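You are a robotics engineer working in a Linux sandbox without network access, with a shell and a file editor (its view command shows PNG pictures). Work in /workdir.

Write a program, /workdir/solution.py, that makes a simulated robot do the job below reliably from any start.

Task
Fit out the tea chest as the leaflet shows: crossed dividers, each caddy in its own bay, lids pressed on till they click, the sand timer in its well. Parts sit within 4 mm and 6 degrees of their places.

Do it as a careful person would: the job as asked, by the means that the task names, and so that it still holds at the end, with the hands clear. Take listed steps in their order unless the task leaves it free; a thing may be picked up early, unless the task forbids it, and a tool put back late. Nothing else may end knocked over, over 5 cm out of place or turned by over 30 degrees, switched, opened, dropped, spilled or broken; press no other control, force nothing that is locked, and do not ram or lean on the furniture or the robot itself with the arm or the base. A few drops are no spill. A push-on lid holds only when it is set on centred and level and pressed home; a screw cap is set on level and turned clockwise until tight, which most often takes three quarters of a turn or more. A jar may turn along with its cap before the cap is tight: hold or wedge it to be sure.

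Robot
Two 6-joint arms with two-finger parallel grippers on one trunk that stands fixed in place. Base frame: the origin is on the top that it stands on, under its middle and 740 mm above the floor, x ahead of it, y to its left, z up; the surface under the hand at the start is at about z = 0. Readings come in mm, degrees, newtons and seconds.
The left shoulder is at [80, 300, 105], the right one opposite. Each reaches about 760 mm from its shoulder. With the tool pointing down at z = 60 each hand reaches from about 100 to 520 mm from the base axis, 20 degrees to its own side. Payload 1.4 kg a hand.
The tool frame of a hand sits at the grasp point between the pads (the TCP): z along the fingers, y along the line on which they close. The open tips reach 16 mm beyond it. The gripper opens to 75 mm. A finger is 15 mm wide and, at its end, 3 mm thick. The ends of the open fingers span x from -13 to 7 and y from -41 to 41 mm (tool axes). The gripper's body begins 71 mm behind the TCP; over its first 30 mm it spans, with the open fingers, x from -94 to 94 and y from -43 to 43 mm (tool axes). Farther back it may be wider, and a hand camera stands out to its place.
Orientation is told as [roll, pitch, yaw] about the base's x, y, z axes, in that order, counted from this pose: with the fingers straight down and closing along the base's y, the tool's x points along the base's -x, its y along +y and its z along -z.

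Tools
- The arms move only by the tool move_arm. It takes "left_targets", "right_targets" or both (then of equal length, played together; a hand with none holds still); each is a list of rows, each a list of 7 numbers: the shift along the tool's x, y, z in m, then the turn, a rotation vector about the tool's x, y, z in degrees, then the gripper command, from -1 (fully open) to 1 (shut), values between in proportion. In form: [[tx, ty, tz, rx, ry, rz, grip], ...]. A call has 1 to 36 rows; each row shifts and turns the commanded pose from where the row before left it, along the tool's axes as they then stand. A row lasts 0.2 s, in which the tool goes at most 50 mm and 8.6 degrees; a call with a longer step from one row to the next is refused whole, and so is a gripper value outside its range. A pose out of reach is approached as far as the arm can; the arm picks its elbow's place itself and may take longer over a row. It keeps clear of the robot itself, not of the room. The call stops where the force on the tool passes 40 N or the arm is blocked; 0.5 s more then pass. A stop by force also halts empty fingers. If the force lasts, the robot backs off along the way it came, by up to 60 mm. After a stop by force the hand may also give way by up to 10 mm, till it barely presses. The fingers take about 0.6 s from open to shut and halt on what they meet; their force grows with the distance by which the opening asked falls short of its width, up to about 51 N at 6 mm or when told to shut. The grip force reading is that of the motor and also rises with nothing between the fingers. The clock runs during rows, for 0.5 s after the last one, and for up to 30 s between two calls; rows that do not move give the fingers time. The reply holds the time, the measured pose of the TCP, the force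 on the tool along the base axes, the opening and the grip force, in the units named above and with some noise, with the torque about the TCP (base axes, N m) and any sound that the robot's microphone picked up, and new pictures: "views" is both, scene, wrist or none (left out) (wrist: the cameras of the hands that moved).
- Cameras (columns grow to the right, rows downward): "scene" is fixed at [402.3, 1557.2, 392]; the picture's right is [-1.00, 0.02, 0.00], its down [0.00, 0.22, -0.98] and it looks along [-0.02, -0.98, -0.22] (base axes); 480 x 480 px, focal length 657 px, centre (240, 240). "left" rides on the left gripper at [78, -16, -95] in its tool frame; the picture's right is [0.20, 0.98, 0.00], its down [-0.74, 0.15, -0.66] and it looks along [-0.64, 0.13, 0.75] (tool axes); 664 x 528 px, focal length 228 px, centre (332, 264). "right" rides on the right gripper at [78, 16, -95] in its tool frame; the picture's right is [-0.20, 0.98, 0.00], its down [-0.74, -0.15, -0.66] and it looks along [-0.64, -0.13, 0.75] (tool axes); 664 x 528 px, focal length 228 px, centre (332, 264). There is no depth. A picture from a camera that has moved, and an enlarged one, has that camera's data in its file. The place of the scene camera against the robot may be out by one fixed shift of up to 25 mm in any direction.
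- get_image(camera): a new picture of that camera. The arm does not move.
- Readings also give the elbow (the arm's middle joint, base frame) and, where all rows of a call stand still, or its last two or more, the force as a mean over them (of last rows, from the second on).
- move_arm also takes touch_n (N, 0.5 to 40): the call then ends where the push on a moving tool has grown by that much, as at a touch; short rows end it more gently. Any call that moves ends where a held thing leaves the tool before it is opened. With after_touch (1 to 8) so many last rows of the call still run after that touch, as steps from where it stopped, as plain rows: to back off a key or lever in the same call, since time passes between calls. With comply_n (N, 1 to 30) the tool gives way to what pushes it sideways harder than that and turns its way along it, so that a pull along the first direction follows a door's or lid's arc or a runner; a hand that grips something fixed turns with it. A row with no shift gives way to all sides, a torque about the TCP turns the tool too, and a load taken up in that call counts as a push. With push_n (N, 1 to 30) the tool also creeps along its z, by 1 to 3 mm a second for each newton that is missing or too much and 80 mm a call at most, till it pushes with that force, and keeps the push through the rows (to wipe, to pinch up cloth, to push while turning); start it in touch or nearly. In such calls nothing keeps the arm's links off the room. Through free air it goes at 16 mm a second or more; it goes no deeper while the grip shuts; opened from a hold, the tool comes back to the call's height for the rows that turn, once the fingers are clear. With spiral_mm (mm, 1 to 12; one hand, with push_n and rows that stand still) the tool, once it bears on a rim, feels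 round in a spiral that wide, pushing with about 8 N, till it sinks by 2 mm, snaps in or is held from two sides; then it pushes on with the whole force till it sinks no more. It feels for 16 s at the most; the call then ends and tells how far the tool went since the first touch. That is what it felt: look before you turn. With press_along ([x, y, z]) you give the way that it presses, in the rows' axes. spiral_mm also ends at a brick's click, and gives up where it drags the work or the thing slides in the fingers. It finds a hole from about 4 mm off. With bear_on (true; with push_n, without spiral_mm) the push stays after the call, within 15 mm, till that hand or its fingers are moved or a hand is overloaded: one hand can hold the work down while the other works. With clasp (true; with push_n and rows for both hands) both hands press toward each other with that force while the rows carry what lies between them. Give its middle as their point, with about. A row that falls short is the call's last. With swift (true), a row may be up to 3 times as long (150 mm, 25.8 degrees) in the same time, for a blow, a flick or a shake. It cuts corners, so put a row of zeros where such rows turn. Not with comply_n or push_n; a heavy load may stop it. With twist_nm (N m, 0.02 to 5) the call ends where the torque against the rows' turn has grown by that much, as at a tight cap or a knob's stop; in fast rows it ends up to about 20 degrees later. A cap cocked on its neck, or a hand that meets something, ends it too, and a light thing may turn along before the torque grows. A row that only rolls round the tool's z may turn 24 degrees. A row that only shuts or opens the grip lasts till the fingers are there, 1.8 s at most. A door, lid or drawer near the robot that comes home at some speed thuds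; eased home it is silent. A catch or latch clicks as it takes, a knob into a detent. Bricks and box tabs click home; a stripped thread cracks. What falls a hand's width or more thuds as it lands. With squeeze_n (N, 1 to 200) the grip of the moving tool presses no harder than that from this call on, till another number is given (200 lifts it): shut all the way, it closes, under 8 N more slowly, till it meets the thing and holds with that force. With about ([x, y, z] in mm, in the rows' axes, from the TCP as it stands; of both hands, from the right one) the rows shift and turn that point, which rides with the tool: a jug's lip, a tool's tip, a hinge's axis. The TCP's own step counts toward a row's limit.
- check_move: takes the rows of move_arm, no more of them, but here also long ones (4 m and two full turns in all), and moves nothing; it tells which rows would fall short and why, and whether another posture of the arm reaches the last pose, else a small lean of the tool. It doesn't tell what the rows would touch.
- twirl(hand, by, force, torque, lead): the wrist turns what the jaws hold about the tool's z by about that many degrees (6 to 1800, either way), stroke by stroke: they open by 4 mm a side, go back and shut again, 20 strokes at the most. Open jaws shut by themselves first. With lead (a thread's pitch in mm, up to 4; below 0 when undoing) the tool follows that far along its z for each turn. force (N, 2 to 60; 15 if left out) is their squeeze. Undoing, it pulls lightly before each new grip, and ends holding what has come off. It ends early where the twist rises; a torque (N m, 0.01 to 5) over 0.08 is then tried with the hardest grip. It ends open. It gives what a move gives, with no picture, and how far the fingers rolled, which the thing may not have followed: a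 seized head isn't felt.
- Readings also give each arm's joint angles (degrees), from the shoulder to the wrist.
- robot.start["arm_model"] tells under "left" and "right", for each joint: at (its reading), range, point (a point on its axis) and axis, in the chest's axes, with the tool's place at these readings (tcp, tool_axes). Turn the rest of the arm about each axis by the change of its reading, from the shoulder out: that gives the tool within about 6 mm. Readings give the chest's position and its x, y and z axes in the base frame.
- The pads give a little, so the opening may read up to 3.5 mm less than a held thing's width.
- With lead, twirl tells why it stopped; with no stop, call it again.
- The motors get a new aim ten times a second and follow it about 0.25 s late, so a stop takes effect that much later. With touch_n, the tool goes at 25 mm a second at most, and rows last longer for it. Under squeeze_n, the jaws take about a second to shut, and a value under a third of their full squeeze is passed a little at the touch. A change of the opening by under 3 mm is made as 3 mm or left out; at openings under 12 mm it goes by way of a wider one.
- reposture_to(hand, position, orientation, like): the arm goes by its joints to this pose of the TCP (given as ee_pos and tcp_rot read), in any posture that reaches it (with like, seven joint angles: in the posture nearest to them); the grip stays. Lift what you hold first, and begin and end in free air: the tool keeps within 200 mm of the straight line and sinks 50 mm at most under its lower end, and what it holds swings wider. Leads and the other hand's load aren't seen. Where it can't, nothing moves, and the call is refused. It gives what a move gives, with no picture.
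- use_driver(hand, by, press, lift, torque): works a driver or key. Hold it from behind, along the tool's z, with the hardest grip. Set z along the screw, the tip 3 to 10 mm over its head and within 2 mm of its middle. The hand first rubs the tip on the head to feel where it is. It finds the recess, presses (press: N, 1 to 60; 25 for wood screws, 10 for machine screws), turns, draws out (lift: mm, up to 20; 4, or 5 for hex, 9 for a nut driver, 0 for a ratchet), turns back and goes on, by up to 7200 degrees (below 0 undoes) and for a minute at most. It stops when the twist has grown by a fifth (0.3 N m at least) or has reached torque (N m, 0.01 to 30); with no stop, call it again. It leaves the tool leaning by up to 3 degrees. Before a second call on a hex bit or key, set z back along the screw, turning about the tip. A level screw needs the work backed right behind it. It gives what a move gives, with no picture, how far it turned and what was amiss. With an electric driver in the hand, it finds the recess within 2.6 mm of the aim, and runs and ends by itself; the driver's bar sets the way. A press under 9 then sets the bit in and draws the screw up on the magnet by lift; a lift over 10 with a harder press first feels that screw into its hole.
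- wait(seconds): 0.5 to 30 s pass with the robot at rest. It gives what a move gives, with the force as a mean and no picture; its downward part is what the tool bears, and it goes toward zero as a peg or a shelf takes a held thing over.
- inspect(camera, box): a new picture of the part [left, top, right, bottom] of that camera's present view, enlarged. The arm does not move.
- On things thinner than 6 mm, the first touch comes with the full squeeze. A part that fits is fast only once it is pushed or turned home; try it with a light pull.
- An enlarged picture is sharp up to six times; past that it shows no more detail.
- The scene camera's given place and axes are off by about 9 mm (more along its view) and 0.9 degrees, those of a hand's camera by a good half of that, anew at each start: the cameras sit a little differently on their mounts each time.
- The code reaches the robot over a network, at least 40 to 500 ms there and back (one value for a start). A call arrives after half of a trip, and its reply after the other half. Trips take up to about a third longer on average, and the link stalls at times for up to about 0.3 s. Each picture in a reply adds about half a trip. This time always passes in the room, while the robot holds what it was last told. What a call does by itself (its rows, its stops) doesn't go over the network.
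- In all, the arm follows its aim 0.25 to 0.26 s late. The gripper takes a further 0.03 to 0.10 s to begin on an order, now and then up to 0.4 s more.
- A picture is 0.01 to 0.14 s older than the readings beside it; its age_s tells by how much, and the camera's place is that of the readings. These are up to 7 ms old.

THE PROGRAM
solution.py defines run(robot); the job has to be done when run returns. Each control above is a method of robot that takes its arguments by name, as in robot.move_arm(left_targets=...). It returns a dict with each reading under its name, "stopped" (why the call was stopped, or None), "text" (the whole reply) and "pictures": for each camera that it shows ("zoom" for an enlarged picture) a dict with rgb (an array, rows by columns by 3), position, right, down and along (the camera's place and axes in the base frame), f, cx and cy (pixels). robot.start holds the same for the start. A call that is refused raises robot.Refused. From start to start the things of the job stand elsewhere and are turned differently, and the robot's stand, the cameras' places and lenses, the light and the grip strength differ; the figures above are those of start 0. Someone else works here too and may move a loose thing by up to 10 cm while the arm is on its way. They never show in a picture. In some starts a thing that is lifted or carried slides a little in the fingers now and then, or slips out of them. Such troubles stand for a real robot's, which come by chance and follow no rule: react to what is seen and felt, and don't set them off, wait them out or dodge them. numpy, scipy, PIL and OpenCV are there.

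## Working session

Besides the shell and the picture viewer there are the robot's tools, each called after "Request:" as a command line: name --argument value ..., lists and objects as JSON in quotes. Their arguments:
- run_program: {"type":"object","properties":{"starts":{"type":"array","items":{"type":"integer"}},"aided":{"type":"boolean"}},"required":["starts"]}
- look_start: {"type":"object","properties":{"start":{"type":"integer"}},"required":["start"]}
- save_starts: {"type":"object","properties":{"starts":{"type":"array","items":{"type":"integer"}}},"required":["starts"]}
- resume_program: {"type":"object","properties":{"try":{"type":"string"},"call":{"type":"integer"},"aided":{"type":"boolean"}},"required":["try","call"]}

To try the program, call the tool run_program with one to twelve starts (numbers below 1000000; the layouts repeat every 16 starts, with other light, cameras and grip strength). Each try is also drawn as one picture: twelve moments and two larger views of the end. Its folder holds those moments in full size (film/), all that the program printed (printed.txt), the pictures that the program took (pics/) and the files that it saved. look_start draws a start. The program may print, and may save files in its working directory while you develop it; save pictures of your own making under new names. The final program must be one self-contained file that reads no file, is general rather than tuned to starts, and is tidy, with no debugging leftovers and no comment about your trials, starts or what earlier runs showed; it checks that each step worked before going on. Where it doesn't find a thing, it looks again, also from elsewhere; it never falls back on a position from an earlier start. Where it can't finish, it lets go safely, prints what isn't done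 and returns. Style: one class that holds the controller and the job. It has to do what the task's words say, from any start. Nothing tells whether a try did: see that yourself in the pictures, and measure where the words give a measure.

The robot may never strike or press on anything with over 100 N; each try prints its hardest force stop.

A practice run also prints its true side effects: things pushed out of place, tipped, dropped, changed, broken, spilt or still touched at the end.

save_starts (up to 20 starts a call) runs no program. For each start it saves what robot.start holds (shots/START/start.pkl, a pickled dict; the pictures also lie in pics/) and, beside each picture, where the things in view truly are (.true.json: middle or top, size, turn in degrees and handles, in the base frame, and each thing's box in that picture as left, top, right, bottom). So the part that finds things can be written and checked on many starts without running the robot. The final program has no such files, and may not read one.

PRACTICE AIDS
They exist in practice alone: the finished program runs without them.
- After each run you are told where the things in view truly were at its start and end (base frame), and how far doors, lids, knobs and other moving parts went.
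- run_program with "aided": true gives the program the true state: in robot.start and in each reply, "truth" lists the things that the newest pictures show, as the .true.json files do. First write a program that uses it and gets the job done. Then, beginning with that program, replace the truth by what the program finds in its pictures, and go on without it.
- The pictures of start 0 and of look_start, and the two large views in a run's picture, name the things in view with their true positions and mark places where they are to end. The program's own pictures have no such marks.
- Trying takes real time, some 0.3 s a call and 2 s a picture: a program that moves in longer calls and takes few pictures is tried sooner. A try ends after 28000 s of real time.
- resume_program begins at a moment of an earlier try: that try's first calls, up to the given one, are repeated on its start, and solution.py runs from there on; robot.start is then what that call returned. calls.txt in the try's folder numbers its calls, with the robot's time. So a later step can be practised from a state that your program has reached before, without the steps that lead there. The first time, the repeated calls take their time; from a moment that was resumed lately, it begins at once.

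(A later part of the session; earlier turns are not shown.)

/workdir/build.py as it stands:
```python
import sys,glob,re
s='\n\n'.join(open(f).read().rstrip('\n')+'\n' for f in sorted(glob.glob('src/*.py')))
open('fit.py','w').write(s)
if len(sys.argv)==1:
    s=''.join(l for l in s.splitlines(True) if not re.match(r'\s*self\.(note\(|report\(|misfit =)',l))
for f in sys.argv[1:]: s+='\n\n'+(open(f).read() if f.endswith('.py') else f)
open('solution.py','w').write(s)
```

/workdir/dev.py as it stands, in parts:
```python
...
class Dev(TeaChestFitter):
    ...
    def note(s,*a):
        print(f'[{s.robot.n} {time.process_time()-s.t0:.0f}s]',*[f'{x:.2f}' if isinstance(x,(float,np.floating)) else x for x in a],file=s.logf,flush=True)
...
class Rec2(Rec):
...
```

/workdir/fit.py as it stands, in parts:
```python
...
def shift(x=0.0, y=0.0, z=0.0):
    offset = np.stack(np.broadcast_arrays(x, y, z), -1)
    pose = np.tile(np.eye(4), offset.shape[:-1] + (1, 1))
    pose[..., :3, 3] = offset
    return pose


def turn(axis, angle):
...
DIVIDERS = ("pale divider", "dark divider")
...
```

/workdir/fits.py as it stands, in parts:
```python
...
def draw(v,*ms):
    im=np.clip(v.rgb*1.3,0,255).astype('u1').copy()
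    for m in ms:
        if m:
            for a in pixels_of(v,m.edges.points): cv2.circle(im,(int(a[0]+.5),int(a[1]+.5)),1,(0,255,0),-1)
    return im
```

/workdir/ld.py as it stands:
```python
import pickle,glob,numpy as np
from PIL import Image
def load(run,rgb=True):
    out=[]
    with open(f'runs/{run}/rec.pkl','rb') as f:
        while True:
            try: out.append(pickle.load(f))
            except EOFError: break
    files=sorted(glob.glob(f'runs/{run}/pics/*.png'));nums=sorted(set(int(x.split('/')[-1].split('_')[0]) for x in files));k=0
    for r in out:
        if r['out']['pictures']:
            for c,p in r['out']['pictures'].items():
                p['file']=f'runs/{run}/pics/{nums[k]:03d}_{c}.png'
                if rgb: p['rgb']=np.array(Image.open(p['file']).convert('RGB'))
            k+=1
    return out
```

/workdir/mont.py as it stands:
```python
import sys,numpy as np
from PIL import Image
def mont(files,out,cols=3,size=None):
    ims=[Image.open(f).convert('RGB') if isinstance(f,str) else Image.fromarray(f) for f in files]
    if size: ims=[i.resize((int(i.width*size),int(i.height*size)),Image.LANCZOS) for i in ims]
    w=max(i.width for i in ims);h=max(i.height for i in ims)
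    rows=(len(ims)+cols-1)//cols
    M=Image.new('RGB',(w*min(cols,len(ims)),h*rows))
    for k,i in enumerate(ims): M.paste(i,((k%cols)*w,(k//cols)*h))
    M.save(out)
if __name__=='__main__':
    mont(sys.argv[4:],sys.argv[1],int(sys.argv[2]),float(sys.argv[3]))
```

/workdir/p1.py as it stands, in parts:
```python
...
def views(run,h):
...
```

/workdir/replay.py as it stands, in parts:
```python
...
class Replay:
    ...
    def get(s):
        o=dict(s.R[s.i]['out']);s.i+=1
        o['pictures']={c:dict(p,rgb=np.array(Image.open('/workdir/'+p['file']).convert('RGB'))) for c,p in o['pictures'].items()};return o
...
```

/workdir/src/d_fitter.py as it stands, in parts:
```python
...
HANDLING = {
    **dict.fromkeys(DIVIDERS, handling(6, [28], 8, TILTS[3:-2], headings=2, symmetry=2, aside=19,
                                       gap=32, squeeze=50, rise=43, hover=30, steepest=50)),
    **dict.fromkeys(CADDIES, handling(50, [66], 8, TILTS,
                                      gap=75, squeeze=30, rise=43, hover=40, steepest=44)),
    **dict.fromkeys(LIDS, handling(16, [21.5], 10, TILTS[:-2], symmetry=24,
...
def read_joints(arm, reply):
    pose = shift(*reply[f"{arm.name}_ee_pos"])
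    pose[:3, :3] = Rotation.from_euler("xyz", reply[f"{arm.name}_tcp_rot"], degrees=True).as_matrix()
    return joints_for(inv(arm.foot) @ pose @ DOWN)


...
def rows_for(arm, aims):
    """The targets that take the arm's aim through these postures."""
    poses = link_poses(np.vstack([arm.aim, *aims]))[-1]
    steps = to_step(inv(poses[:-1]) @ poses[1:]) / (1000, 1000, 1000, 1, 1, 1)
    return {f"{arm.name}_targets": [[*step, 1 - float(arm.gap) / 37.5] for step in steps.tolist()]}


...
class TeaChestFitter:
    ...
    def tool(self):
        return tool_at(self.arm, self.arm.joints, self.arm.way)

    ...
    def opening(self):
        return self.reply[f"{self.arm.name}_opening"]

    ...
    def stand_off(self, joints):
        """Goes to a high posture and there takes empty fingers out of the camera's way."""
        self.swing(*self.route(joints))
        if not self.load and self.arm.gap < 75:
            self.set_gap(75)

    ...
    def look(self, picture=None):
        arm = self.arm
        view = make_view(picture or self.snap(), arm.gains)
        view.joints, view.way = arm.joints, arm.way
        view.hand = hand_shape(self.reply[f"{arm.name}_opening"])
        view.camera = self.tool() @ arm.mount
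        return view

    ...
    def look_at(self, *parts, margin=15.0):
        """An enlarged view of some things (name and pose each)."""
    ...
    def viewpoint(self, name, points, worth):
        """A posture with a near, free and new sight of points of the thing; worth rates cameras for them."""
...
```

```bash
cd /workdir && ./ex 043_start223 112 150 170 | grep -v " fit" | head -30; python - <<'E'
from ld import load
R=load('043_start223',False)
for r in R[120:136]:
    o=r['out'];print(r['n'],r['name'],o.get('right_ee_pos'),o.get('right_opening'),o.get('heard'),[{k:v for k,v in t.items() if k in('centre','tilt','yaw','foot_top_z')} for t in o.get('truth',[]) if t['name']=='dark divider'])
E
cat slips.py; python slips.py 2>&1 | tail -20; ls runs/043_start223/pics/*.png | sed -n '55,75p' | xargs -n1 basename | tr '\n' ' '
```

```text
[113] plan dark divider 4 0.19 0.18 15
[125] closed 5.10 [-0.97 0.75 -1. -0.38 0.08 -0.43]
[128] REPLY stopped in row 5 (right hand): the held thing left the tool; the commanded pose is now the measured one {}
[129] TROUBLE Missing('the dark divider is not where it was')
[134] examine dark divider 0.48 0.39 0.77 0.00 [200. -9. 21.] 24.06
[136] find dark divider 12 | b0.13 q0.59 c0.05 [ 15.1 -4.9 -21.6 0.8] | b0.11 q0.57 c0.06 [ 16.2 2.7 -19.4 -178.8]
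[139] examine dark divider 0.48 0.46 0.77 0.00 [205. -13. 22.] 15.23
[142] examine dark divider 0.53 0.46 0.56 0.00 [174. -21. 23.] 21.15
[144] find dark divider 16 | b0.16 q0.60 c0.15 [ 122.9 -170. -20.2 -120.2] | b0.16 q0.60 c0.15 [ 122.9 -170. -20.2 -120.2]
[147] examine dark divider 0.88 0.46 0.31 0.00 [ 330. -186. 22.] 13.48
[150] examine dark divider 0.44 0.19 0.45 0.00 [ 361. -186. 24.] 25.62
120 inspect None None None [{'centre': [216.0, -27.0, 30.0], 'yaw': 74.0, 'tilt': 0, 'foot_top_z': [8.0, 51.0]}]
121 move_arm [213.4, 3.6, 53.7] 32.0 None [{'centre': [216.0, -27.0, 30.0], 'yaw': 74.0, 'tilt': 0, 'foot_top_z': [8.0, 51.0]}]
122 inspect None None None [{'centre': [216.0, -27.0, 30.0], 'yaw': 74.0, 'tilt': 0, 'foot_top_z': [8.0, 51.0]}]
123 move_arm [213.6, 4.8, 50.0] 32.0 None [{'centre': [216.0, -27.0, 30.0], 'yaw': 74.0, 'tilt': 0, 'foot_top_z': [8.0, 51.0]}]
124 move_arm [212.6, 4.1, 48.4] 5.1 None [{'centre': [215.0, -27.0, 30.0], 'yaw': 75.0, 'tilt': 0, 'foot_top_z': [8.0, 51.0]}]
125 move_arm [213.2, 3.5, 64.1] 5.1 None [{'centre': [215.0, -27.0, 45.0], 'yaw': 75.0, 'tilt': 0, 'foot_top_z': [23.0, 67.0]}]
126 inspect None None None [{'centre': [215.0, -27.0, 45.0], 'yaw': 75.0, 'tilt': 0, 'foot_top_z': [23.0, 66.0]}]
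127 move_arm [215.3, 4.4, 138.3] 0.0 None [{'centre': [194.0, -9.0, 23.0], 'yaw': 73.0, 'tilt': 90, 'foot_top_z': [20.0, 26.0]}]
128 move_arm [214.9, 4.1, 138.0] 0.0 None [{'centre': [194.0, -9.0, 23.0], 'yaw': 73.0, 'tilt': 90, 'foot_top_z': [20.0, 26.0]}]
129 move_arm [214.8, 4.1, 137.9] 13.9 None [{'centre': [194.0, -9.0, 23.0], 'yaw': 73.0, 'tilt': 90, 'foot_top_z': [20.0, 26.0]}]
130 check_move None None None [{'centre': [194.0, -9.0, 23.0], 'yaw': 73.0, 'tilt': 90, 'foot_top_z': [20.0, 26.0]}]
131 move_arm [191.7, -55.5, 157.5] 13.9 None [{'centre': [194.0, -9.0, 23.0], 'yaw': 73.0, 'tilt': 90, 'foot_top_z': [20.0, 26.0]}]
132 move_arm [191.0, -54.8, 157.1] 74.5 None [{'centre': [194.0, -9.0, 23.0], 'yaw': 73.0, 'tilt': 90, 'foot_top_z': [20.0, 26.0]}]
133 inspect None None None [{'centre': [194.0, -9.0, 23.0], 'yaw': 73.0, 'tilt': 90, 'foot_top_z': [20.0, 26.0]}]
134 move_arm [120.9, -83.2, 319.3] 74.5 None [{'centre': [194.0, -9.0, 23.0], 'yaw': 73.0, 'tilt': 90, 'foot_top_z': [20.0, 26.0]}]
135 get_image None None None [{'centre': [194.0, -9.0, 23.0], 'yaw': 73.0, 'tilt': 90, 'foot_top_z': [20.0, 26.0]}]
import sys,glob,numpy as np
from ld import load
for d in sorted(sum([glob.glob(f'runs/{p}*') for p in sys.argv[1:]],[])):
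    try: R=load(d[5:],False)
    except Exception: continue
    for i,(a,b) in enumerate(zip(R,R[1:])):
        if b['name']!='move_arm': continue
        h='left' if 'left_targets' in b['args'] else 'right'
        P=[r for r in R[:i+1] if r['name']=='move_arm' and h+'_targets' in r['args']]
        if not P: continue
        a=P[-1]
        if a['args'][h+'_targets'][-1][6]==1 and a['out'][h+'_opening']>4 and b['out'][h+'_opening']<a['out'][h+'_opening']-3.5:
            T=[t for r in R[i+1:i+14] for t in r['out'].get('truth',[])];T0=[t for r in R[:i] for t in r['out'].get('truth',[])]
            new={(t['name'][-5:],*map(int,t['centre']),t['tilt']) for t in T if all(np.linalg.norm(np.subtract(t['centre'],u['centre']))>3 for u in T0)}
            print(d[5:],b['n'],len(b['args'][h+'_targets']),a['out'][h+'_opening'],np.int_(a['out'][h+'_ee_pos']),np.int_(b['out'][h+'_ee_pos']),list(new)[:2])
169_zoom.png 172_right.png 175_zoom.png 178_zoom.png 181_right.png 184_zoom.png 187_zoom.png 190_right.png 192_right.png 194_right.png 197_right.png 199_right.png 201_right.png 204_right.png 207_zoom.png 210_zoom.png 212_right.png 215_right.png 217_right.png 219_right.png 221_right.png 
```

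View /workdir/runs/043_start223/film.png

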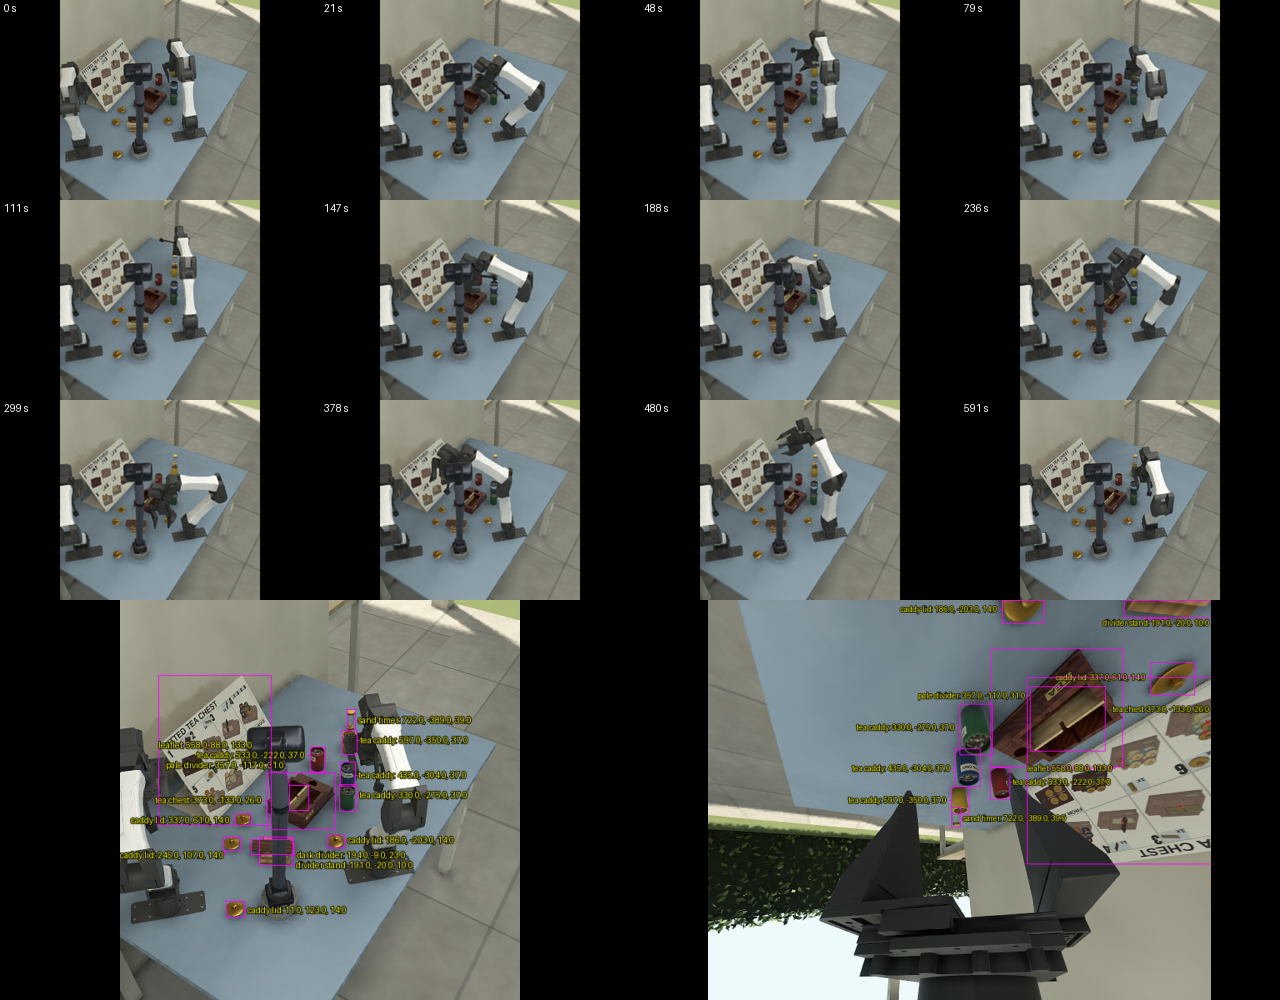

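```bash
cd /workdir && python slips.py 01 02 03 04 2>&1 | cut -c1-170; ls -d runs/0[1234]* | wc -l; cat x6.py
```

```text
024_start4 349 27 14.5 [518 610  50] [504 439 193] [('y lid', 519, 491, 14, 0)]
025_start11 317 24 14.6 [588 583  49] [477 507 153] [('y lid', 524, 540, 14, 0)]
025_start13 331 24 14.6 [324 167  46] [382  11 188] [('y lid', 390, 87, 14, 0)]
025_start9 441 20 27.1 [286 114  91] [287 114 150] [('timer', 290, 98, 39, 0)]
025_start9 442 3 7.8 [287 114 150] [287 114 150] [('timer', 290, 98, 39, 0)]
026_start104 163 30 48.5 [134 -62  90] [135 -63 146] [('caddy', 162, -57, 37, 0)]
026_start104 164 3 29.0 [135 -63 146] [136 -63 147] [('caddy', 162, -57, 37, 0)]
026_start11 396 27 14.6 [665 519  45] [578 384 170] [('y lid', 638, 427, 14, 0), ('y lid', 639, 427, 14, 1)]
026_start11 421 23 14.6 [636 430  46] [517 339  58] [('y lid', 501, 319, 14, 0)]
027_start165 187 18 49.0 [261 205  88] [263 205 181] [('caddy', 356, 233, 25, 90), ('caddy', 362, 242, 25, 90)]
027_start165 188 3 23.8 [263 205 181] [263 205 181] [('caddy', 356, 233, 25, 90)]
028_start5 492 36 48.7 [483 436  45] [482 435 120] [('caddy', 541, 414, 25, 90)]
028_start5 493 3 20.1 [482 435 120] [482 435 120] [('caddy', 541, 414, 25, 90)]
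028_start5 701 7 49.0 [601 258 150] [594 258 142] [('y lid', 588, 439, 14, 0), ('caddy', 546, 370, 25, 90)]
030_start1 360 36 48.4 [328  -2  47] [241 -16 189] [('caddy', 214, -194, 25, 90), ('caddy', 215, -195, 25, 90)]
030_start1 441 23 48.4 [386  30  86] [387  31 168] [('caddy', 276, -80, 25, 90), ('caddy', 306, -67, 25, 90)]
030_start1 442 3 28.6 [387  31 168] [387  31 168] [('caddy', 276, -80, 25, 90), ('caddy', 306, -67, 25, 90)]
030_start6 478 27 48.5 [236  -6  48] [239 -29 164] [('caddy', 176, -48, 25, 90)]
030_start6 479 3 18.6 [239 -29 164] [239 -30 164] [('caddy', 176, -48, 25, 90)]
031_start13 279 31 48.6 [ 396 -468   44] [ 396 -466  108] [('caddy', 406, -492, 25, 90)]
031_start13 280 3 29.1 [ 396 -466  108] [ 396 -466  107] [('caddy', 406, -492, 25, 90)]
031_start13 588 22 14.4 [174 -25  48] [237 -48 159] [('y lid', 192, -3, 14, 0)]
031_start6 149 18 49.0 [274  70  85] [274  71 171] [('caddy', 347, -7, 25, 90)]
031_start6 150 3 15.4 [274  71 171] [274  71 171] [('caddy', 347, -7, 25, 90)]
031_start6 182 17 49.0 [186  54  88] [238 103 195] [('caddy', 181, -60, 25, 90), ('caddy', 180, -59, 25, 90)]
031_start6 373 36 48.5 [151 -20  45] [151 -19 118] [('caddy', 185, -21, 25, 90)]
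033_start9 219 36 48.7 [144  80  85] [144  81 140] [('caddy', 126, 13, 25, 90)]
033_start9 220 3 14.7 [144  81 140] [144  81 140] [('caddy', 126, 13, 25, 90)]
035_start208 356 4 14.8 [488 460  29] [486 459  47] []
035_start208 407 28 14.4 [635 595  45] [480 517 185] [('y lid', 481, 507, 14, 0)]
043_start223 127 19 5.1 [213   3  64] [215   4 138] [('vider', 194, -9, 23, 90)]
043_start227 446 28 14.8 [463 185  51] [462 184 108] []
101
class Drop(Dev):
    """Development only: lets go of loads on the way, to practise the recovery."""
    def send(s,aims,**k):
        if s.load and len(aims)>12 and not k and s.budget.get(s.load,0)>0 and s.kind is HANDLING[s.load]:
            s.budget[s.load]-=1;n=int(s.rng.uniform(.15,.75)*len(aims))
            s.arm.gap=min(75,s.opening()+6);rows=rows_for(s.arm,aims[:min(n+3,36)]);key=list(rows)[0]
            for r in rows[key][:-3]: r[6]=1
            s.reply=s.robot.move_arm(**rows);s.arm.aim=s.arm.joints=read_joints(s.arm,s.reply);s.arm.gap=0
            s.note('DROP',s.load,s.tool()[:3,3]);return False
        return super().send(aims,**k)
    def fit_parts(s,names):
        try: super().fit_parts(names)
        except (Defeat,Setback) as e:
            s.note('DEFEAT',e)
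            for n in list(s.lost): s.places[n]=shift(-500,0);del s.lost[n];s.carriers[n]='robot'
            if s.load: s.withdraw()
            if names is CADDIES: s.fit_parts((TIMER,));raise
def run(robot):
    import traceback
    d=Drop(Rec2(robot));d.rng=np.random.default_rng(int(robot.start['left_ee_pos'][0]*10));d.budget={n:1 for n in (*CADDIES[:2],*LIDS[:2],TIMER)}
    try: d.run()
    except Exception as e: d.note('CRASH',traceback.format_exc()[-700:])
    d.note('END',len(d.done),d.reply['clock'])
```

```bash
cd /workdir && cat rp replay.py fits.py ld.py | head -70; cat > x10.py <<'E'
class Drop(Dev):
    """Development only: lets go of a divider on the way, to practise the recovery."""
    def send(s,aims,**k):
        if s.load and len(aims)>12 and not k and s.budget.get(s.load,0)>0 and s.kind is HANDLING[s.load]:
            s.budget[s.load]-=1;n=int(s.rng.uniform(.15,.8)*len(aims))
            s.arm.gap=min(75,s.opening()+8);rows=rows_for(s.arm,aims[:min(n+2,36)]);key=list(rows)[0]
            for r in rows[key][:-2]: r[6]=1
            s.reply=s.robot.move_arm(**rows);s.arm.aim=s.arm.joints=read_joints(s.arm,s.reply);s.arm.gap=0
            s.note('DROP',s.load,s.tool()[:3,3]);return False
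        return super().send(aims,**k)
    def hunt(s,views=()):
        if s.lost and s.table and COLLECT:
            name=list(s.lost)[0];P=s.lost[name]
            s.stand_off(s.viewpoint(name,np.array([[*P[:2,3],10.]]),lambda c:1))
            v=s.look()
            st={k:v for k,v in vars(s).items() if k not in('robot','logf','fitf','rng','budget','shapes','kind')}
            for a in s.arms: a.views=a.views[:1];a.sights=[]
            pickle.dump(st,open('state.pkl','wb'));s.note('STATE at',s.robot.n-1)
            T=[t for t in s.robot.truths if t['name']==name][0];print(name,{k:T[k] for k in('centre','tilt','yaw','foot_top_z')},s.robot.n-1)
            V=[v]
            for _ in range(3):
                s.stand_off(s.viewpoint(name,np.array([T['centre']]),lambda c:1));V+=[s.look(),s.look_at((name,shift(*T['centre'])@turn(Z,T['yaw'])@shift(z=-21)),margin=30)]
            pickle.dump((name,T,V),open('views.pkl','wb'))
            raise SystemExit
        super().hunt(views)
def run(robot):
    import traceback
    d=Drop(Rec2(robot));d.rng=np.random.default_rng(int(robot.start['left_ee_pos'][0]*10+robot.start['pictures']['left']['rgb'].sum()));d.budget={DIVIDERS[d.rng.integers(2)]:1}
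    try: d.run()
    except SystemExit: pass
    except Exception as e: d.note('CRASH',traceback.format_exc()[-700:])
    d.note('END',len(d.done),d.reply['clock'])
E
python build.py dev.py x10.py "COLLECT=True"
```

```text
import sys,os,numpy as np
from PIL import Image
from ld import load
class Replay:
    Refused=KeyError
    def __init__(s,run): s.R=load(run,False);s.i=0;s.start=s.get()
    def get(s):
        o=dict(s.R[s.i]['out']);s.i+=1
        o['pictures']={c:dict(p,rgb=np.array(Image.open('/workdir/'+p['file']).convert('RGB'))) for c,p in o['pictures'].items()};return o
    def __getattr__(s,name):
        def f(**k):
            if s.i>=len(s.R) or s.R[s.i]['name']!=name: raise SystemExit(f'diverged at {s.i}')
            return s.get()
        return f
if __name__=='__main__':
    import solution
    r=Replay(sys.argv[1]);os.makedirs('rp',exist_ok=True);os.chdir('rp');os.system('rm -f *.jpg');solution.run(r)
from fit import *
import fit,pickle
from ld import load
from PIL import Image
from mont import mont
np.set_printoptions(suppress=True,linewidth=200,precision=2)
def fits(run,test=lambda d:True):
    R=load(run,False)
    with open(f'runs/{run}/fits.pkl','rb') as f:
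        while True:
            try: d=SimpleNamespace(**pickle.load(f))
            except EOFError: return
            if not test(d): continue
            p=dict(list(R[d.n-1]['out']['pictures'].values())[0]);p['rgb']=np.array(Image.open(p['file']).convert('RGB'))
            d.view=make_view(p,d.gains);d.view.camera=d.camera;d.tool=d.camera@inv(d.mount);d.run=run
            P=dict(d.places)
            if d.load: P[d.load]=d.tool@d.hold
            d.screens=[(hand_shape(d.opening),d.tool)]+[(SHAPES[k],v) for k,v in P.items() if k in SHAPES and k not in(d.name,'wall')]
            yield d
def draw(v,*ms):
    im=np.clip(v.rgb*1.3,0,255).astype('u1').copy()
    for m in ms:
        if m:
            for a in pixels_of(v,m.edges.points): cv2.circle(im,(int(a[0]+.5),int(a[1]+.5)),1,(0,255,0),-1)
    return im
import pickle,glob,numpy as np
from PIL import Image
def load(run,rgb=True):
    out=[]
    with open(f'runs/{run}/rec.pkl','rb') as f:
        while True:
            try: out.append(pickle.load(f))
            except EOFError: break
    files=sorted(glob.glob(f'runs/{run}/pics/*.png'));nums=sorted(set(int(x.split('/')[-1].split('_')[0]) for x in files));k=0
    for r in out:
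        if r['out']['pictures']:
            for c,p in r['out']['pictures'].items():
                p['file']=f'runs/{run}/pics/{nums[k]:03d}_{c}.png'
                if rgb: p['rgb']=np.array(Image.open(p['file']).convert('RGB'))
            k+=1
    return outcat: rp: Is a directory
```

Request:
run_program --starts '[0,1,3,4,5,6,8,10,12,13]' --aided true

```text
start 0: the program ran to its end; ended at 174 s after 102 calls; force stops 0; side effects: none; picture: runs/044_start0/film.png
truly, at the start (base frame, mm): tea chest middle [379.0, 189.0, 26.0], turned -127.0 degrees; pale divider middle [559.0, 328.0, 30.0], turned -56.0 degrees; dark divider middle [516.0, 299.0, 30.0], turned -56.0 degrees; tea caddy middle [247.0, 308.0, 37.0], turned -170.0 degrees; tea caddy middle [174.0, 206.0, 37.0], turned 58.0 degrees; tea caddy middle [267.0, -2.0, 37.0], turned -145.0 degrees; tea caddy middle [213.0, 93.0, 37.0], turned 163.0 degrees; sand timer middle [136.0, -17.0, 39.0], turned 28.0 degrees; caddy lid middle [349.0, 409.0, 14.0], turned -52.0 degrees; caddy lid middle [642.0, 593.0, 14.0], turned 68.0 degrees; caddy lid middle [486.0, 459.0, 14.0], turned 160.0 degrees; caddy lid middle [465.0, 578.0, 14.0], turned -58.0 degrees; divider stand middle [537.0, 314.0, 10.0], turned -146.0 degrees; leaflet middle [603.0, 70.0, 133.0], turned -124.0 degrees
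truly, at the end (base frame, mm): tea chest middle [379.0, 189.0, 26.0], turned -127.0 degrees; pale divider middle [581.0, 312.0, 42.0], turned -53.0 degrees; dark divider middle [516.0, 299.0, 30.0], turned -56.0 degrees; tea caddy middle [247.0, 308.0, 37.0], turned -170.0 degrees; tea caddy middle [174.0, 206.0, 37.0], turned 58.0 degrees; tea caddy middle [267.0, -2.0, 37.0], turned -145.0 degrees; tea caddy middle [213.0, 93.0, 37.0], turned 163.0 degrees; sand timer middle [136.0, -17.0, 39.0], turned 28.0 degrees; caddy lid middle [349.0, 409.0, 14.0], turned -52.0 degrees; caddy lid middle [642.0, 593.0, 14.0], turned 68.0 degrees; caddy lid middle [486.0, 459.0, 14.0], turned 160.0 degrees; caddy lid middle [465.0, 578.0, 14.0], turned -58.0 degrees; divider stand middle [538.0, 314.0, 10.0], turned -146.0 degrees; leaflet middle [603.0, 70.0, 133.0], turned -124.0 degrees
pale divider {'centre': [581.0, 312.0, 42.0], 'tilt': 0, 'yaw': -53.0, 'foot_top_z': [20.0, 63.0]} 90

start 1: the program ran to its end; ended at 216 s after 136 calls; force stops 0; side effects: none; picture: runs/044_start1/film.png
truly, at the start (base frame, mm): tea chest middle [265.0, 173.0, 26.0], turned -53.0 degrees; pale divider middle [476.0, 281.0, 30.0], turned -46.0 degrees; dark divider middle [439.0, 245.0, 30.0], turned -46.0 degrees; tea caddy middle [87.0, -155.0, 37.0], turned -102.0 degrees; tea caddy middle [360.0, 330.0, 37.0], turned -59.0 degrees; tea caddy middle [229.0, 1.0, 37.0], turned -47.0 degrees; tea caddy middle [325.0, -128.0, 37.0], turned -127.0 degrees; sand timer middle [118.0, 153.0, 39.0], turned 44.0 degrees; caddy lid middle [504.0, 453.0, 14.0], turned 75.0 degrees; caddy lid middle [749.0, 372.0, 14.0], turned 128.0 degrees; caddy lid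 middle [471.0, 127.0, 14.0], turned 131.0 degrees; caddy lid middle [623.0, 265.0, 14.0], turned 24.0 degrees; divider stand middle [457.0, 263.0, 10.0], turned -136.0 degrees; leaflet middle [603.0, -39.0, 133.0], turned -134.0 degrees
truly, at the end (base frame, mm): tea chest middle [265.0, 173.0, 26.0], turned -53.0 degrees; pale divider middle [251.0, 191.0, 31.0], turned -53.0 degrees; dark divider middle [297.0, 193.0, 74.0], turned 12.0 degrees; tea caddy middle [87.0, -155.0, 37.0], turned -102.0 degrees; tea caddy middle [360.0, 330.0, 37.0], turned -59.0 degrees; tea caddy middle [229.0, 1.0, 37.0], turned -47.0 degrees; tea caddy middle [325.0, -128.0, 37.0], turned -127.0 degrees; sand timer middle [118.0, 153.0, 39.0], turned 44.0 degrees; caddy lid middle [504.0, 453.0, 14.0], turned 75.0 degrees; caddy lid middle [749.0, 372.0, 14.0], turned 128.0 degrees; caddy lid middle [471.0, 127.0, 14.0], turned 131.0 degrees; caddy lid middle [623.0, 265.0, 14.0], turned 24.0 degrees; divider stand middle [458.0, 263.0, 10.0], turned -136.0 degrees; leaflet middle [603.0, -39.0, 133.0], turned -134.0 degrees
dark divider {'centre': [297.0, 193.0, 74.0], 'tilt': 0, 'yaw': 12.0, 'foot_top_z': [52.0, 95.0]} 124

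start 3: the program ran to its end; ended at 241 s after 147 calls; force stops 0; side effects: none; picture: runs/044_start3/film.png
truly, at the start (base frame, mm): tea chest middle [389.0, -246.0, 26.0], turned 74.0 degrees; pale divider middle [400.0, -24.0, 30.0], turned 29.0 degrees; dark divider middle [425.0, -69.0, 30.0], turned 29.0 degrees; tea caddy middle [509.0, -650.0, 37.0], turned -153.0 degrees; tea caddy middle [152.0, -429.0, 37.0], turned 26.0 degrees; tea caddy middle [448.0, -568.0, 37.0], turned -155.0 degrees; sand timer middle [362.0, -445.0, 39.0], turned -25.0 degrees; caddy lid middle [155.0, 15.0, 14.0], turned 93.0 degrees; caddy lid middle [531.0, 1.0, 14.0], turned 128.0 degrees; caddy lid middle [209.0, 140.0, 14.0], turned -143.0 degrees; caddy lid middle [470.0, 183.0, 14.0], turned -44.0 degrees; leaflet middle [647.0, -279.0, 133.0], turned -91.0 degrees; divider stand middle [412.0, -46.0, 10.0], turned -61.0 degrees
truly, at the end (base frame, mm): tea chest middle [389.0, -246.0, 26.0], turned 74.0 degrees; pale divider middle [383.0, -268.0, 31.0], turned 74.0 degrees; dark divider middle [432.0, -67.0, 30.0], turned 29.0 degrees; tea caddy middle [509.0, -650.0, 37.0], turned -153.0 degrees; tea caddy middle [212.0, -244.0, 37.0], turned -110.0 degrees; tea caddy middle [152.0, -429.0, 37.0], turned 26.0 degrees; tea caddy middle [448.0, -568.0, 37.0], turned -155.0 degrees; sand timer middle [362.0, -445.0, 39.0], turned -25.0 degrees; caddy lid middle [155.0, 15.0, 14.0], turned 93.0 degrees; caddy lid middle [531.0, 1.0, 14.0], turned 128.0 degrees; caddy lid middle [209.0, 140.0, 14.0], turned -143.0 degrees; caddy lid middle [470.0, 183.0, 14.0], turned -44.0 degrees; divider stand middle [413.0, -47.0, 10.0], turned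 -61.0 degrees; leaflet middle [647.0, -279.0, 133.0], turned -91.0 degrees
dark divider {'centre': [432.0, -67.0, 30.0], 'tilt': 0, 'yaw': 29.0, 'foot_top_z': [8.0, 51.0]} 135

start 4: the program ran to its end; ended at 235 s after 135 calls; force stops 0; side effects: none; picture: runs/044_start4/film.png
truly, at the start (base frame, mm): tea chest middle [343.0, 177.0, 26.0], turned -111.0 degrees; pale divider middle [513.0, 361.0, 30.0], turned -77.0 degrees; dark divider middle [462.0, 350.0, 30.0], turned -77.0 degrees; tea caddy middle [22.0, 153.0, 37.0], turned -99.0 degrees; tea caddy middle [110.0, 129.0, 37.0], turned -145.0 degrees; tea caddy middle [189.0, 254.0, 37.0], turned 154.0 degrees; tea caddy middle [122.0, 26.0, 37.0], turned -38.0 degrees; sand timer middle [208.0, 6.0, 39.0], turned -143.0 degrees; caddy lid middle [523.0, 608.0, 14.0], turned -165.0 degrees; caddy lid middle [258.0, 354.0, 14.0], turned -111.0 degrees; caddy lid middle [663.0, 383.0, 14.0], turned -153.0 degrees; caddy lid middle [265.0, 480.0, 14.0], turned -146.0 degrees; divider stand middle [488.0, 356.0, 10.0], turned -167.0 degrees; leaflet middle [531.0, 18.0, 133.0], turned -141.0 degrees
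truly, at the end (base frame, mm): tea chest middle [343.0, 177.0, 26.0], turned -111.0 degrees; pale divider middle [352.0, 198.0, 31.0], turned -111.0 degrees; dark divider middle [333.0, 190.0, 55.0], turned -38.0 degrees; tea caddy middle [22.0, 153.0, 37.0], turned -99.0 degrees; tea caddy middle [110.0, 129.0, 37.0], turned -145.0 degrees; tea caddy middle [189.0, 254.0, 37.0], turned 154.0 degrees; tea caddy middle [122.0, 26.0, 37.0], turned -38.0 degrees; caddy lid middle [523.0, 608.0, 14.0], turned -165.0 degrees; caddy lid middle [258.0, 354.0, 14.0], turned -111.0 degrees; caddy lid middle [663.0, 383.0, 14.0], turned -153.0 degrees; caddy lid middle [265.0, 480.0, 14.0], turned -146.0 degrees; leaflet middle [531.0, 18.0, 133.0], turned -141.0 degrees; divider stand middle [489.0, 356.0, 10.0], turned -167.0 degrees
dark divider {'centre': [333.0, 190.0, 55.0], 'tilt': 90, 'yaw': -38.0, 'foot_top_z': [52.0, 58.0]} 123

start 5: the program ran to its end; ended at 211 s after 102 calls; force stops 0; side effects: none; picture: runs/044_start5/film.png
truly, at the start (base frame, mm): tea chest middle [375.0, 97.0, 26.0], turned 26.0 degrees; pale divider middle [401.0, 356.0, 30.0], turned -48.0 degrees; dark divider middle [363.0, 321.0, 30.0], turned -48.0 degrees; tea caddy middle [386.0, -151.0, 37.0], turned 131.0 degrees; tea caddy middle [264.0, 209.0, 37.0], turned 49.0 degrees; tea caddy middle [207.0, 19.0, 37.0], turned 49.0 degrees; tea caddy middle [128.0, 82.0, 37.0], turned 118.0 degrees; sand timer middle [137.0, -206.0, 39.0], turned -72.0 degrees; caddy lid middle [586.0, 418.0, 14.0], turned -76.0 degrees; caddy lid middle [653.0, 551.0, 14.0], turned 124.0 degrees; caddy lid middle [473.0, 238.0, 14.0], turned 14.0 degrees; caddy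 lid middle [323.0, 444.0, 14.0], turned -176.0 degrees; divider stand middle [382.0, 338.0, 10.0], turned -138.0 degrees; leaflet middle [626.0, -31.0, 133.0], turned -134.0 degrees
truly, at the end (base frame, mm): tea chest middle [375.0, 97.0, 26.0], turned 26.0 degrees; pale divider middle [373.0, 225.0, 3.0], turned 19.0 degrees; dark divider middle [362.0, 320.0, 30.0], turned -48.0 degrees; tea caddy middle [386.0, -151.0, 37.0], turned 131.0 degrees; tea caddy middle [264.0, 209.0, 37.0], turned 49.0 degrees; tea caddy middle [207.0, 19.0, 37.0], turned 49.0 degrees; tea caddy middle [128.0, 82.0, 37.0], turned 118.0 degrees; sand timer middle [137.0, -206.0, 39.0], turned -72.0 degrees; caddy lid middle [586.0, 418.0, 14.0], turned -76.0 degrees; caddy lid middle [653.0, 551.0, 14.0], turned 124.0 degrees; caddy lid middle [473.0, 238.0, 14.0], turned 14.0 degrees; caddy lid middle [323.0, 444.0, 14.0], turned -176.0 degrees; divider stand middle [381.0, 337.0, 10.0], turned -138.0 degrees; leaflet middle [626.0, -31.0, 133.0], turned -134.0 degrees
pale divider {'centre': [373.0, 225.0, 3.0], 'tilt': 90, 'yaw': 19.0, 'foot_top_z': [0.0, 6.0]} 90

start 6: the program ran to its end; ended at 250 s after 170 calls; force stops 0; side effects: none; picture: runs/044_start6/film.png
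truly, at the start (base frame, mm): tea chest middle [384.0, 168.0, 26.0], turned -42.0 degrees; pale divider middle [494.0, 353.0, 30.0], turned -29.0 degrees; dark divider middle [469.0, 308.0, 30.0], turned -29.0 degrees; tea caddy middle [182.0, 40.0, 37.0], turned 45.0 degrees; tea caddy middle [244.0, -39.0, 37.0], turned 124.0 degrees; tea caddy middle [271.0, 58.0, 37.0], turned -29.0 degrees; tea caddy middle [109.0, -46.0, 37.0], turned -35.0 degrees; sand timer middle [241.0, 225.0, 39.0], turned -172.0 degrees; caddy lid middle [188.0, 274.0, 14.0], turned -113.0 degrees; caddy lid middle [582.0, 403.0, 14.0], turned 175.0 degrees; caddy lid middle [311.0, 427.0, 14.0], turned 10.0 degrees; caddy lid middle [529.0, 536.0, 14.0], turned -176.0 degrees; divider stand middle [482.0, 331.0, 10.0], turned -119.0 degrees; leaflet middle [590.0, 68.0, 133.0], turned -136.0 degrees
truly, at the end (base frame, mm): tea chest middle [384.0, 168.0, 26.0], turned -42.0 degrees; pale divider middle [367.0, 183.0, 31.0], turned -43.0 degrees; dark divider middle [372.0, 188.0, 57.0], turned 46.0 degrees; tea caddy middle [182.0, 40.0, 37.0], turned 45.0 degrees; tea caddy middle [244.0, -39.0, 37.0], turned 124.0 degrees; tea caddy middle [271.0, 58.0, 37.0], turned -29.0 degrees; tea caddy middle [109.0, -46.0, 37.0], turned -35.0 degrees; sand timer middle [241.0, 225.0, 39.0], turned -172.0 degrees; caddy lid middle [188.0, 274.0, 14.0], turned -113.0 degrees; caddy lid middle [582.0, 403.0, 14.0], turned 175.0 degrees; caddy lid middle [311.0, 427.0, 14.0], turned 10.0 degrees; caddy lid middle [529.0, 536.0, 14.0], turned -176.0 degrees; leaflet middle [590.0, 68.0, 133.0], turned -136.0 degrees; divider stand middle [482.0, 332.0, 10.0], turned -118.0 degrees
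dark divider {'centre': [372.0, 188.0, 57.0], 'tilt': 20, 'yaw': 46.0, 'foot_top_z': [16.0, 98.0]} 158

start 8: the program ran to its end; ended at 241 s after 135 calls; force stops 0; side effects: none; picture: runs/044_start8/film.png
truly, at the start (base frame, mm): tea chest middle [320.0, 77.0, 26.0], turned 27.0 degrees; pale divider middle [433.0, 306.0, 30.0], turned -54.0 degrees; dark divider middle [391.0, 275.0, 30.0], turned -54.0 degrees; tea caddy middle [93.0, 134.0, 37.0], turned 86.0 degrees; tea caddy middle [140.0, -55.0, 37.0], turned -83.0 degrees; tea caddy middle [204.0, 227.0, 37.0], turned 141.0 degrees; tea caddy middle [137.0, -186.0, 37.0], turned -77.0 degrees; sand timer middle [63.0, -151.0, 39.0], turned 109.0 degrees; caddy lid middle [607.0, 406.0, 14.0], turned 84.0 degrees; caddy lid middle [556.0, 326.0, 14.0], turned 121.0 degrees; caddy lid middle [483.0, 428.0, 14.0], turned -90.0 degrees; caddy lid middle [510.0, 201.0, 14.0], turned 51.0 degrees; divider stand middle [412.0, 290.0, 10.0], turned -144.0 degrees; leaflet middle [516.0, -45.0, 133.0], turned -134.0 degrees
truly, at the end (base frame, mm): tea chest middle [319.0, 77.0, 26.0], turned 27.0 degrees; pale divider middle [299.0, 67.0, 31.0], turned 27.0 degrees; dark divider middle [352.0, 147.0, 56.0], turned -61.0 degrees; tea caddy middle [93.0, 134.0, 37.0], turned 86.0 degrees; tea caddy middle [140.0, -55.0, 37.0], turned -83.0 degrees; tea caddy middle [204.0, 227.0, 37.0], turned 141.0 degrees; tea caddy middle [137.0, -186.0, 37.0], turned -77.0 degrees; sand timer middle [63.0, -151.0, 39.0], turned 109.0 degrees; caddy lid middle [607.0, 406.0, 14.0], turned 84.0 degrees; caddy lid middle [556.0, 326.0, 14.0], turned 121.0 degrees; caddy lid middle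 [510.0, 201.0, 14.0], turned 51.0 degrees; divider stand middle [412.0, 291.0, 10.0], turned -144.0 degrees; leaflet middle [516.0, -45.0, 133.0], turned -134.0 degrees
dark divider {'centre': [352.0, 147.0, 56.0], 'tilt': 0, 'yaw': -61.0, 'foot_top_z': [34.0, 77.0]} 123

start 10: the program ran to its end; ended at 196 s after 102 calls; force stops 0; side effects: none; picture: runs/044_start10/film.png
truly, at the start (base frame, mm): tea chest middle [272.0, -340.0, 26.0], turned 105.0 degrees; pale divider middle [203.0, -53.0, 30.0], turned 31.0 degrees; dark divider middle [230.0, -98.0, 30.0], turned 31.0 degrees; tea caddy middle [444.0, -237.0, 37.0], turned -126.0 degrees; tea caddy middle [357.0, -110.0, 37.0], turned 136.0 degrees; tea caddy middle [391.0, -496.0, 37.0], turned -83.0 degrees; tea caddy middle [522.0, -403.0, 37.0], turned 20.0 degrees; sand timer middle [483.0, -181.0, 39.0], turned 156.0 degrees; caddy lid middle [80.0, -92.0, 14.0], turned 16.0 degrees; caddy lid middle [245.0, 110.0, 14.0], turned 105.0 degrees; caddy lid middle [-1.0, 156.0, 14.0], turned 153.0 degrees; caddy lid middle [316.0, -11.0, 14.0], turned -59.0 degrees; leaflet middle [622.0, -73.0, 133.0], turned -43.0 degrees; divider stand middle [216.0, -75.0, 10.0], turned -59.0 degrees
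truly, at the end (base frame, mm): tea chest middle [272.0, -340.0, 26.0], turned 105.0 degrees; pale divider middle [298.0, -305.0, 74.0], turned -53.0 degrees; dark divider middle [230.0, -98.0, 30.0], turned 31.0 degrees; tea caddy middle [444.0, -237.0, 37.0], turned -126.0 degrees; tea caddy middle [357.0, -110.0, 37.0], turned 136.0 degrees; tea caddy middle [391.0, -496.0, 37.0], turned -83.0 degrees; tea caddy middle [522.0, -403.0, 37.0], turned 20.0 degrees; sand timer middle [483.0, -181.0, 39.0], turned 156.0 degrees; caddy lid middle [80.0, -92.0, 14.0], turned 16.0 degrees; caddy lid middle [245.0, 110.0, 14.0], turned 105.0 degrees; caddy lid middle [-1.0, 156.0, 14.0], turned 153.0 degrees; caddy lid middle [316.0, -11.0, 14.0], turned -59.0 degrees; divider stand middle [216.0, -75.0, 10.0], turned -59.0 degrees; leaflet middle [622.0, -73.0, 133.0], turned -43.0 degrees
pale divider {'centre': [298.0, -305.0, 74.0], 'tilt': 0, 'yaw': -53.0, 'foot_top_z': [52.0, 95.0]} 90

start 12: the program ran to its end; ended at 238 s after 149 calls; force stops 0; side effects: none; picture: runs/044_start12/film.png
truly, at the start (base frame, mm): tea chest middle [365.0, -134.0, 26.0], turned 87.0 degrees; pale divider middle [236.0, 44.0, 30.0], turned 41.0 degrees; dark divider middle [270.0, 6.0, 30.0], turned 41.0 degrees; tea caddy middle [514.0, -248.0, 37.0], turned -13.0 degrees; tea caddy middle [586.0, -436.0, 37.0], turned -115.0 degrees; tea caddy middle [342.0, -433.0, 37.0], turned 99.0 degrees; tea caddy middle [629.0, -267.0, 37.0], turned 57.0 degrees; sand timer middle [468.0, -360.0, 39.0], turned -147.0 degrees; caddy lid middle [285.0, 145.0, 14.0], turned 140.0 degrees; caddy lid middle [86.0, 102.0, 14.0], turned -69.0 degrees; caddy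 lid middle [-14.0, 141.0, 14.0], turned -2.0 degrees; caddy lid middle [32.0, -149.0, 14.0], turned 36.0 degrees; divider stand middle [253.0, 25.0, 10.0], turned -49.0 degrees; leaflet middle [638.0, -36.0, 133.0], turned -47.0 degrees
truly, at the end (base frame, mm): tea chest middle [365.0, -134.0, 26.0], turned 87.0 degrees; pale divider middle [364.0, -156.0, 31.0], turned 87.0 degrees; dark divider middle [307.0, -6.0, 14.0], turned 36.0 degrees; tea caddy middle [514.0, -248.0, 37.0], turned -13.0 degrees; tea caddy middle [586.0, -436.0, 37.0], turned -115.0 degrees; tea caddy middle [342.0, -433.0, 37.0], turned 99.0 degrees; tea caddy middle [629.0, -267.0, 37.0], turned 57.0 degrees; sand timer middle [468.0, -360.0, 39.0], turned -147.0 degrees; caddy lid middle [285.0, 145.0, 14.0], turned 140.0 degrees; caddy lid middle [86.0, 102.0, 14.0], turned -69.0 degrees; caddy lid middle [-14.0, 141.0, 14.0], turned -2.0 degrees; caddy lid middle [32.0, -149.0, 14.0], turned 36.0 degrees; divider stand middle [253.0, 25.0, 10.0], turned -48.0 degrees; leaflet middle [638.0, -36.0, 133.0], turned -47.0 degrees
dark divider {'centre': [307.0, -6.0, 14.0], 'tilt': 121, 'yaw': 36.0, 'foot_top_z': [0.0, 27.0]} 137

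start 13: the program ran to its end; ended at 189 s after 102 calls; force stops 0; side effects: none; picture: runs/044_start13/film.png
truly, at the start (base frame, mm): tea chest middle [350.0, -206.0, 26.0], turned 178.0 degrees; pale divider middle [315.0, -5.0, 30.0], turned 4.0 degrees; dark divider middle [318.0, -56.0, 30.0], turned 4.0 degrees; tea caddy middle [214.0, -494.0, 37.0], turned 49.0 degrees; tea caddy middle [339.0, -488.0, 37.0], turned 75.0 degrees; tea caddy middle [300.0, -344.0, 37.0], turned 172.0 degrees; tea caddy middle [545.0, -589.0, 37.0], turned 6.0 degrees; sand timer middle [428.0, -416.0, 39.0], turned -26.0 degrees; caddy lid middle [220.0, 159.0, 14.0], turned -90.0 degrees; caddy lid middle [327.0, 169.0, 14.0], turned 3.0 degrees; caddy lid middle [494.0, -68.0, 14.0], turned -147.0 degrees; caddy lid middle [170.0, -40.0, 14.0], turned -148.0 degrees; leaflet middle [660.0, -312.0, 133.0], turned -93.0 degrees; divider stand middle [316.0, -30.0, 10.0], turned -86.0 degrees
truly, at the end (base frame, mm): tea chest middle [350.0, -206.0, 26.0], turned 178.0 degrees; pale divider middle [299.0, -24.0, 23.0], turned 1.0 degrees; dark divider middle [318.0, -56.0, 30.0], turned 4.0 degrees; tea caddy middle [214.0, -494.0, 37.0], turned 49.0 degrees; tea caddy middle [339.0, -488.0, 37.0], turned 75.0 degrees; tea caddy middle [300.0, -344.0, 37.0], turned 172.0 degrees; tea caddy middle [545.0, -589.0, 37.0], turned 6.0 degrees; sand timer middle [428.0, -416.0, 39.0], turned -26.0 degrees; caddy lid middle [220.0, 159.0, 14.0], turned -90.0 degrees; caddy lid middle [327.0, 169.0, 14.0], turned 3.0 degrees; caddy lid middle [494.0, -68.0, 14.0], turned -147.0 degrees; caddy lid middle [170.0, -40.0, 14.0], turned -148.0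 degrees; divider stand middle [316.0, -31.0, 10.0], turned -86.0 degrees
pale divider {'centre': [299.0, -24.0, 23.0], 'tilt': 90, 'yaw': 1.0, 'foot_top_z': [20.0, 26.0]} 90
```

```bash
cd /workdir && python - <<'E'
from fits import *
import glob
ims=[]
for d in sorted(glob.glob('runs/044*')):
    n,T,V=pickle.load(open(d+'/views.pkl','rb'));ims.append(draw(V[2]));print(d,n)
print(T)
mont(ims,'v/m.png',4,.5)
E
```

```text
runs/044_start0 pale divider
runs/044_start1 dark divider
runs/044_start10 pale divider
runs/044_start12 dark divider
runs/044_start13 pale divider
runs/044_start3 dark divider
runs/044_start4 dark divider
runs/044_start5 pale divider
runs/044_start6 dark divider
runs/044_start8 dark divider
{'name': 'dark divider', 'centre': [352.0, 147.0, 56.0], 'size': [121.0, 6.0, 43.0], 'yaw': -61.0, 'tilt': 0, 'foot_top_z': [34.0, 77.0]}
```

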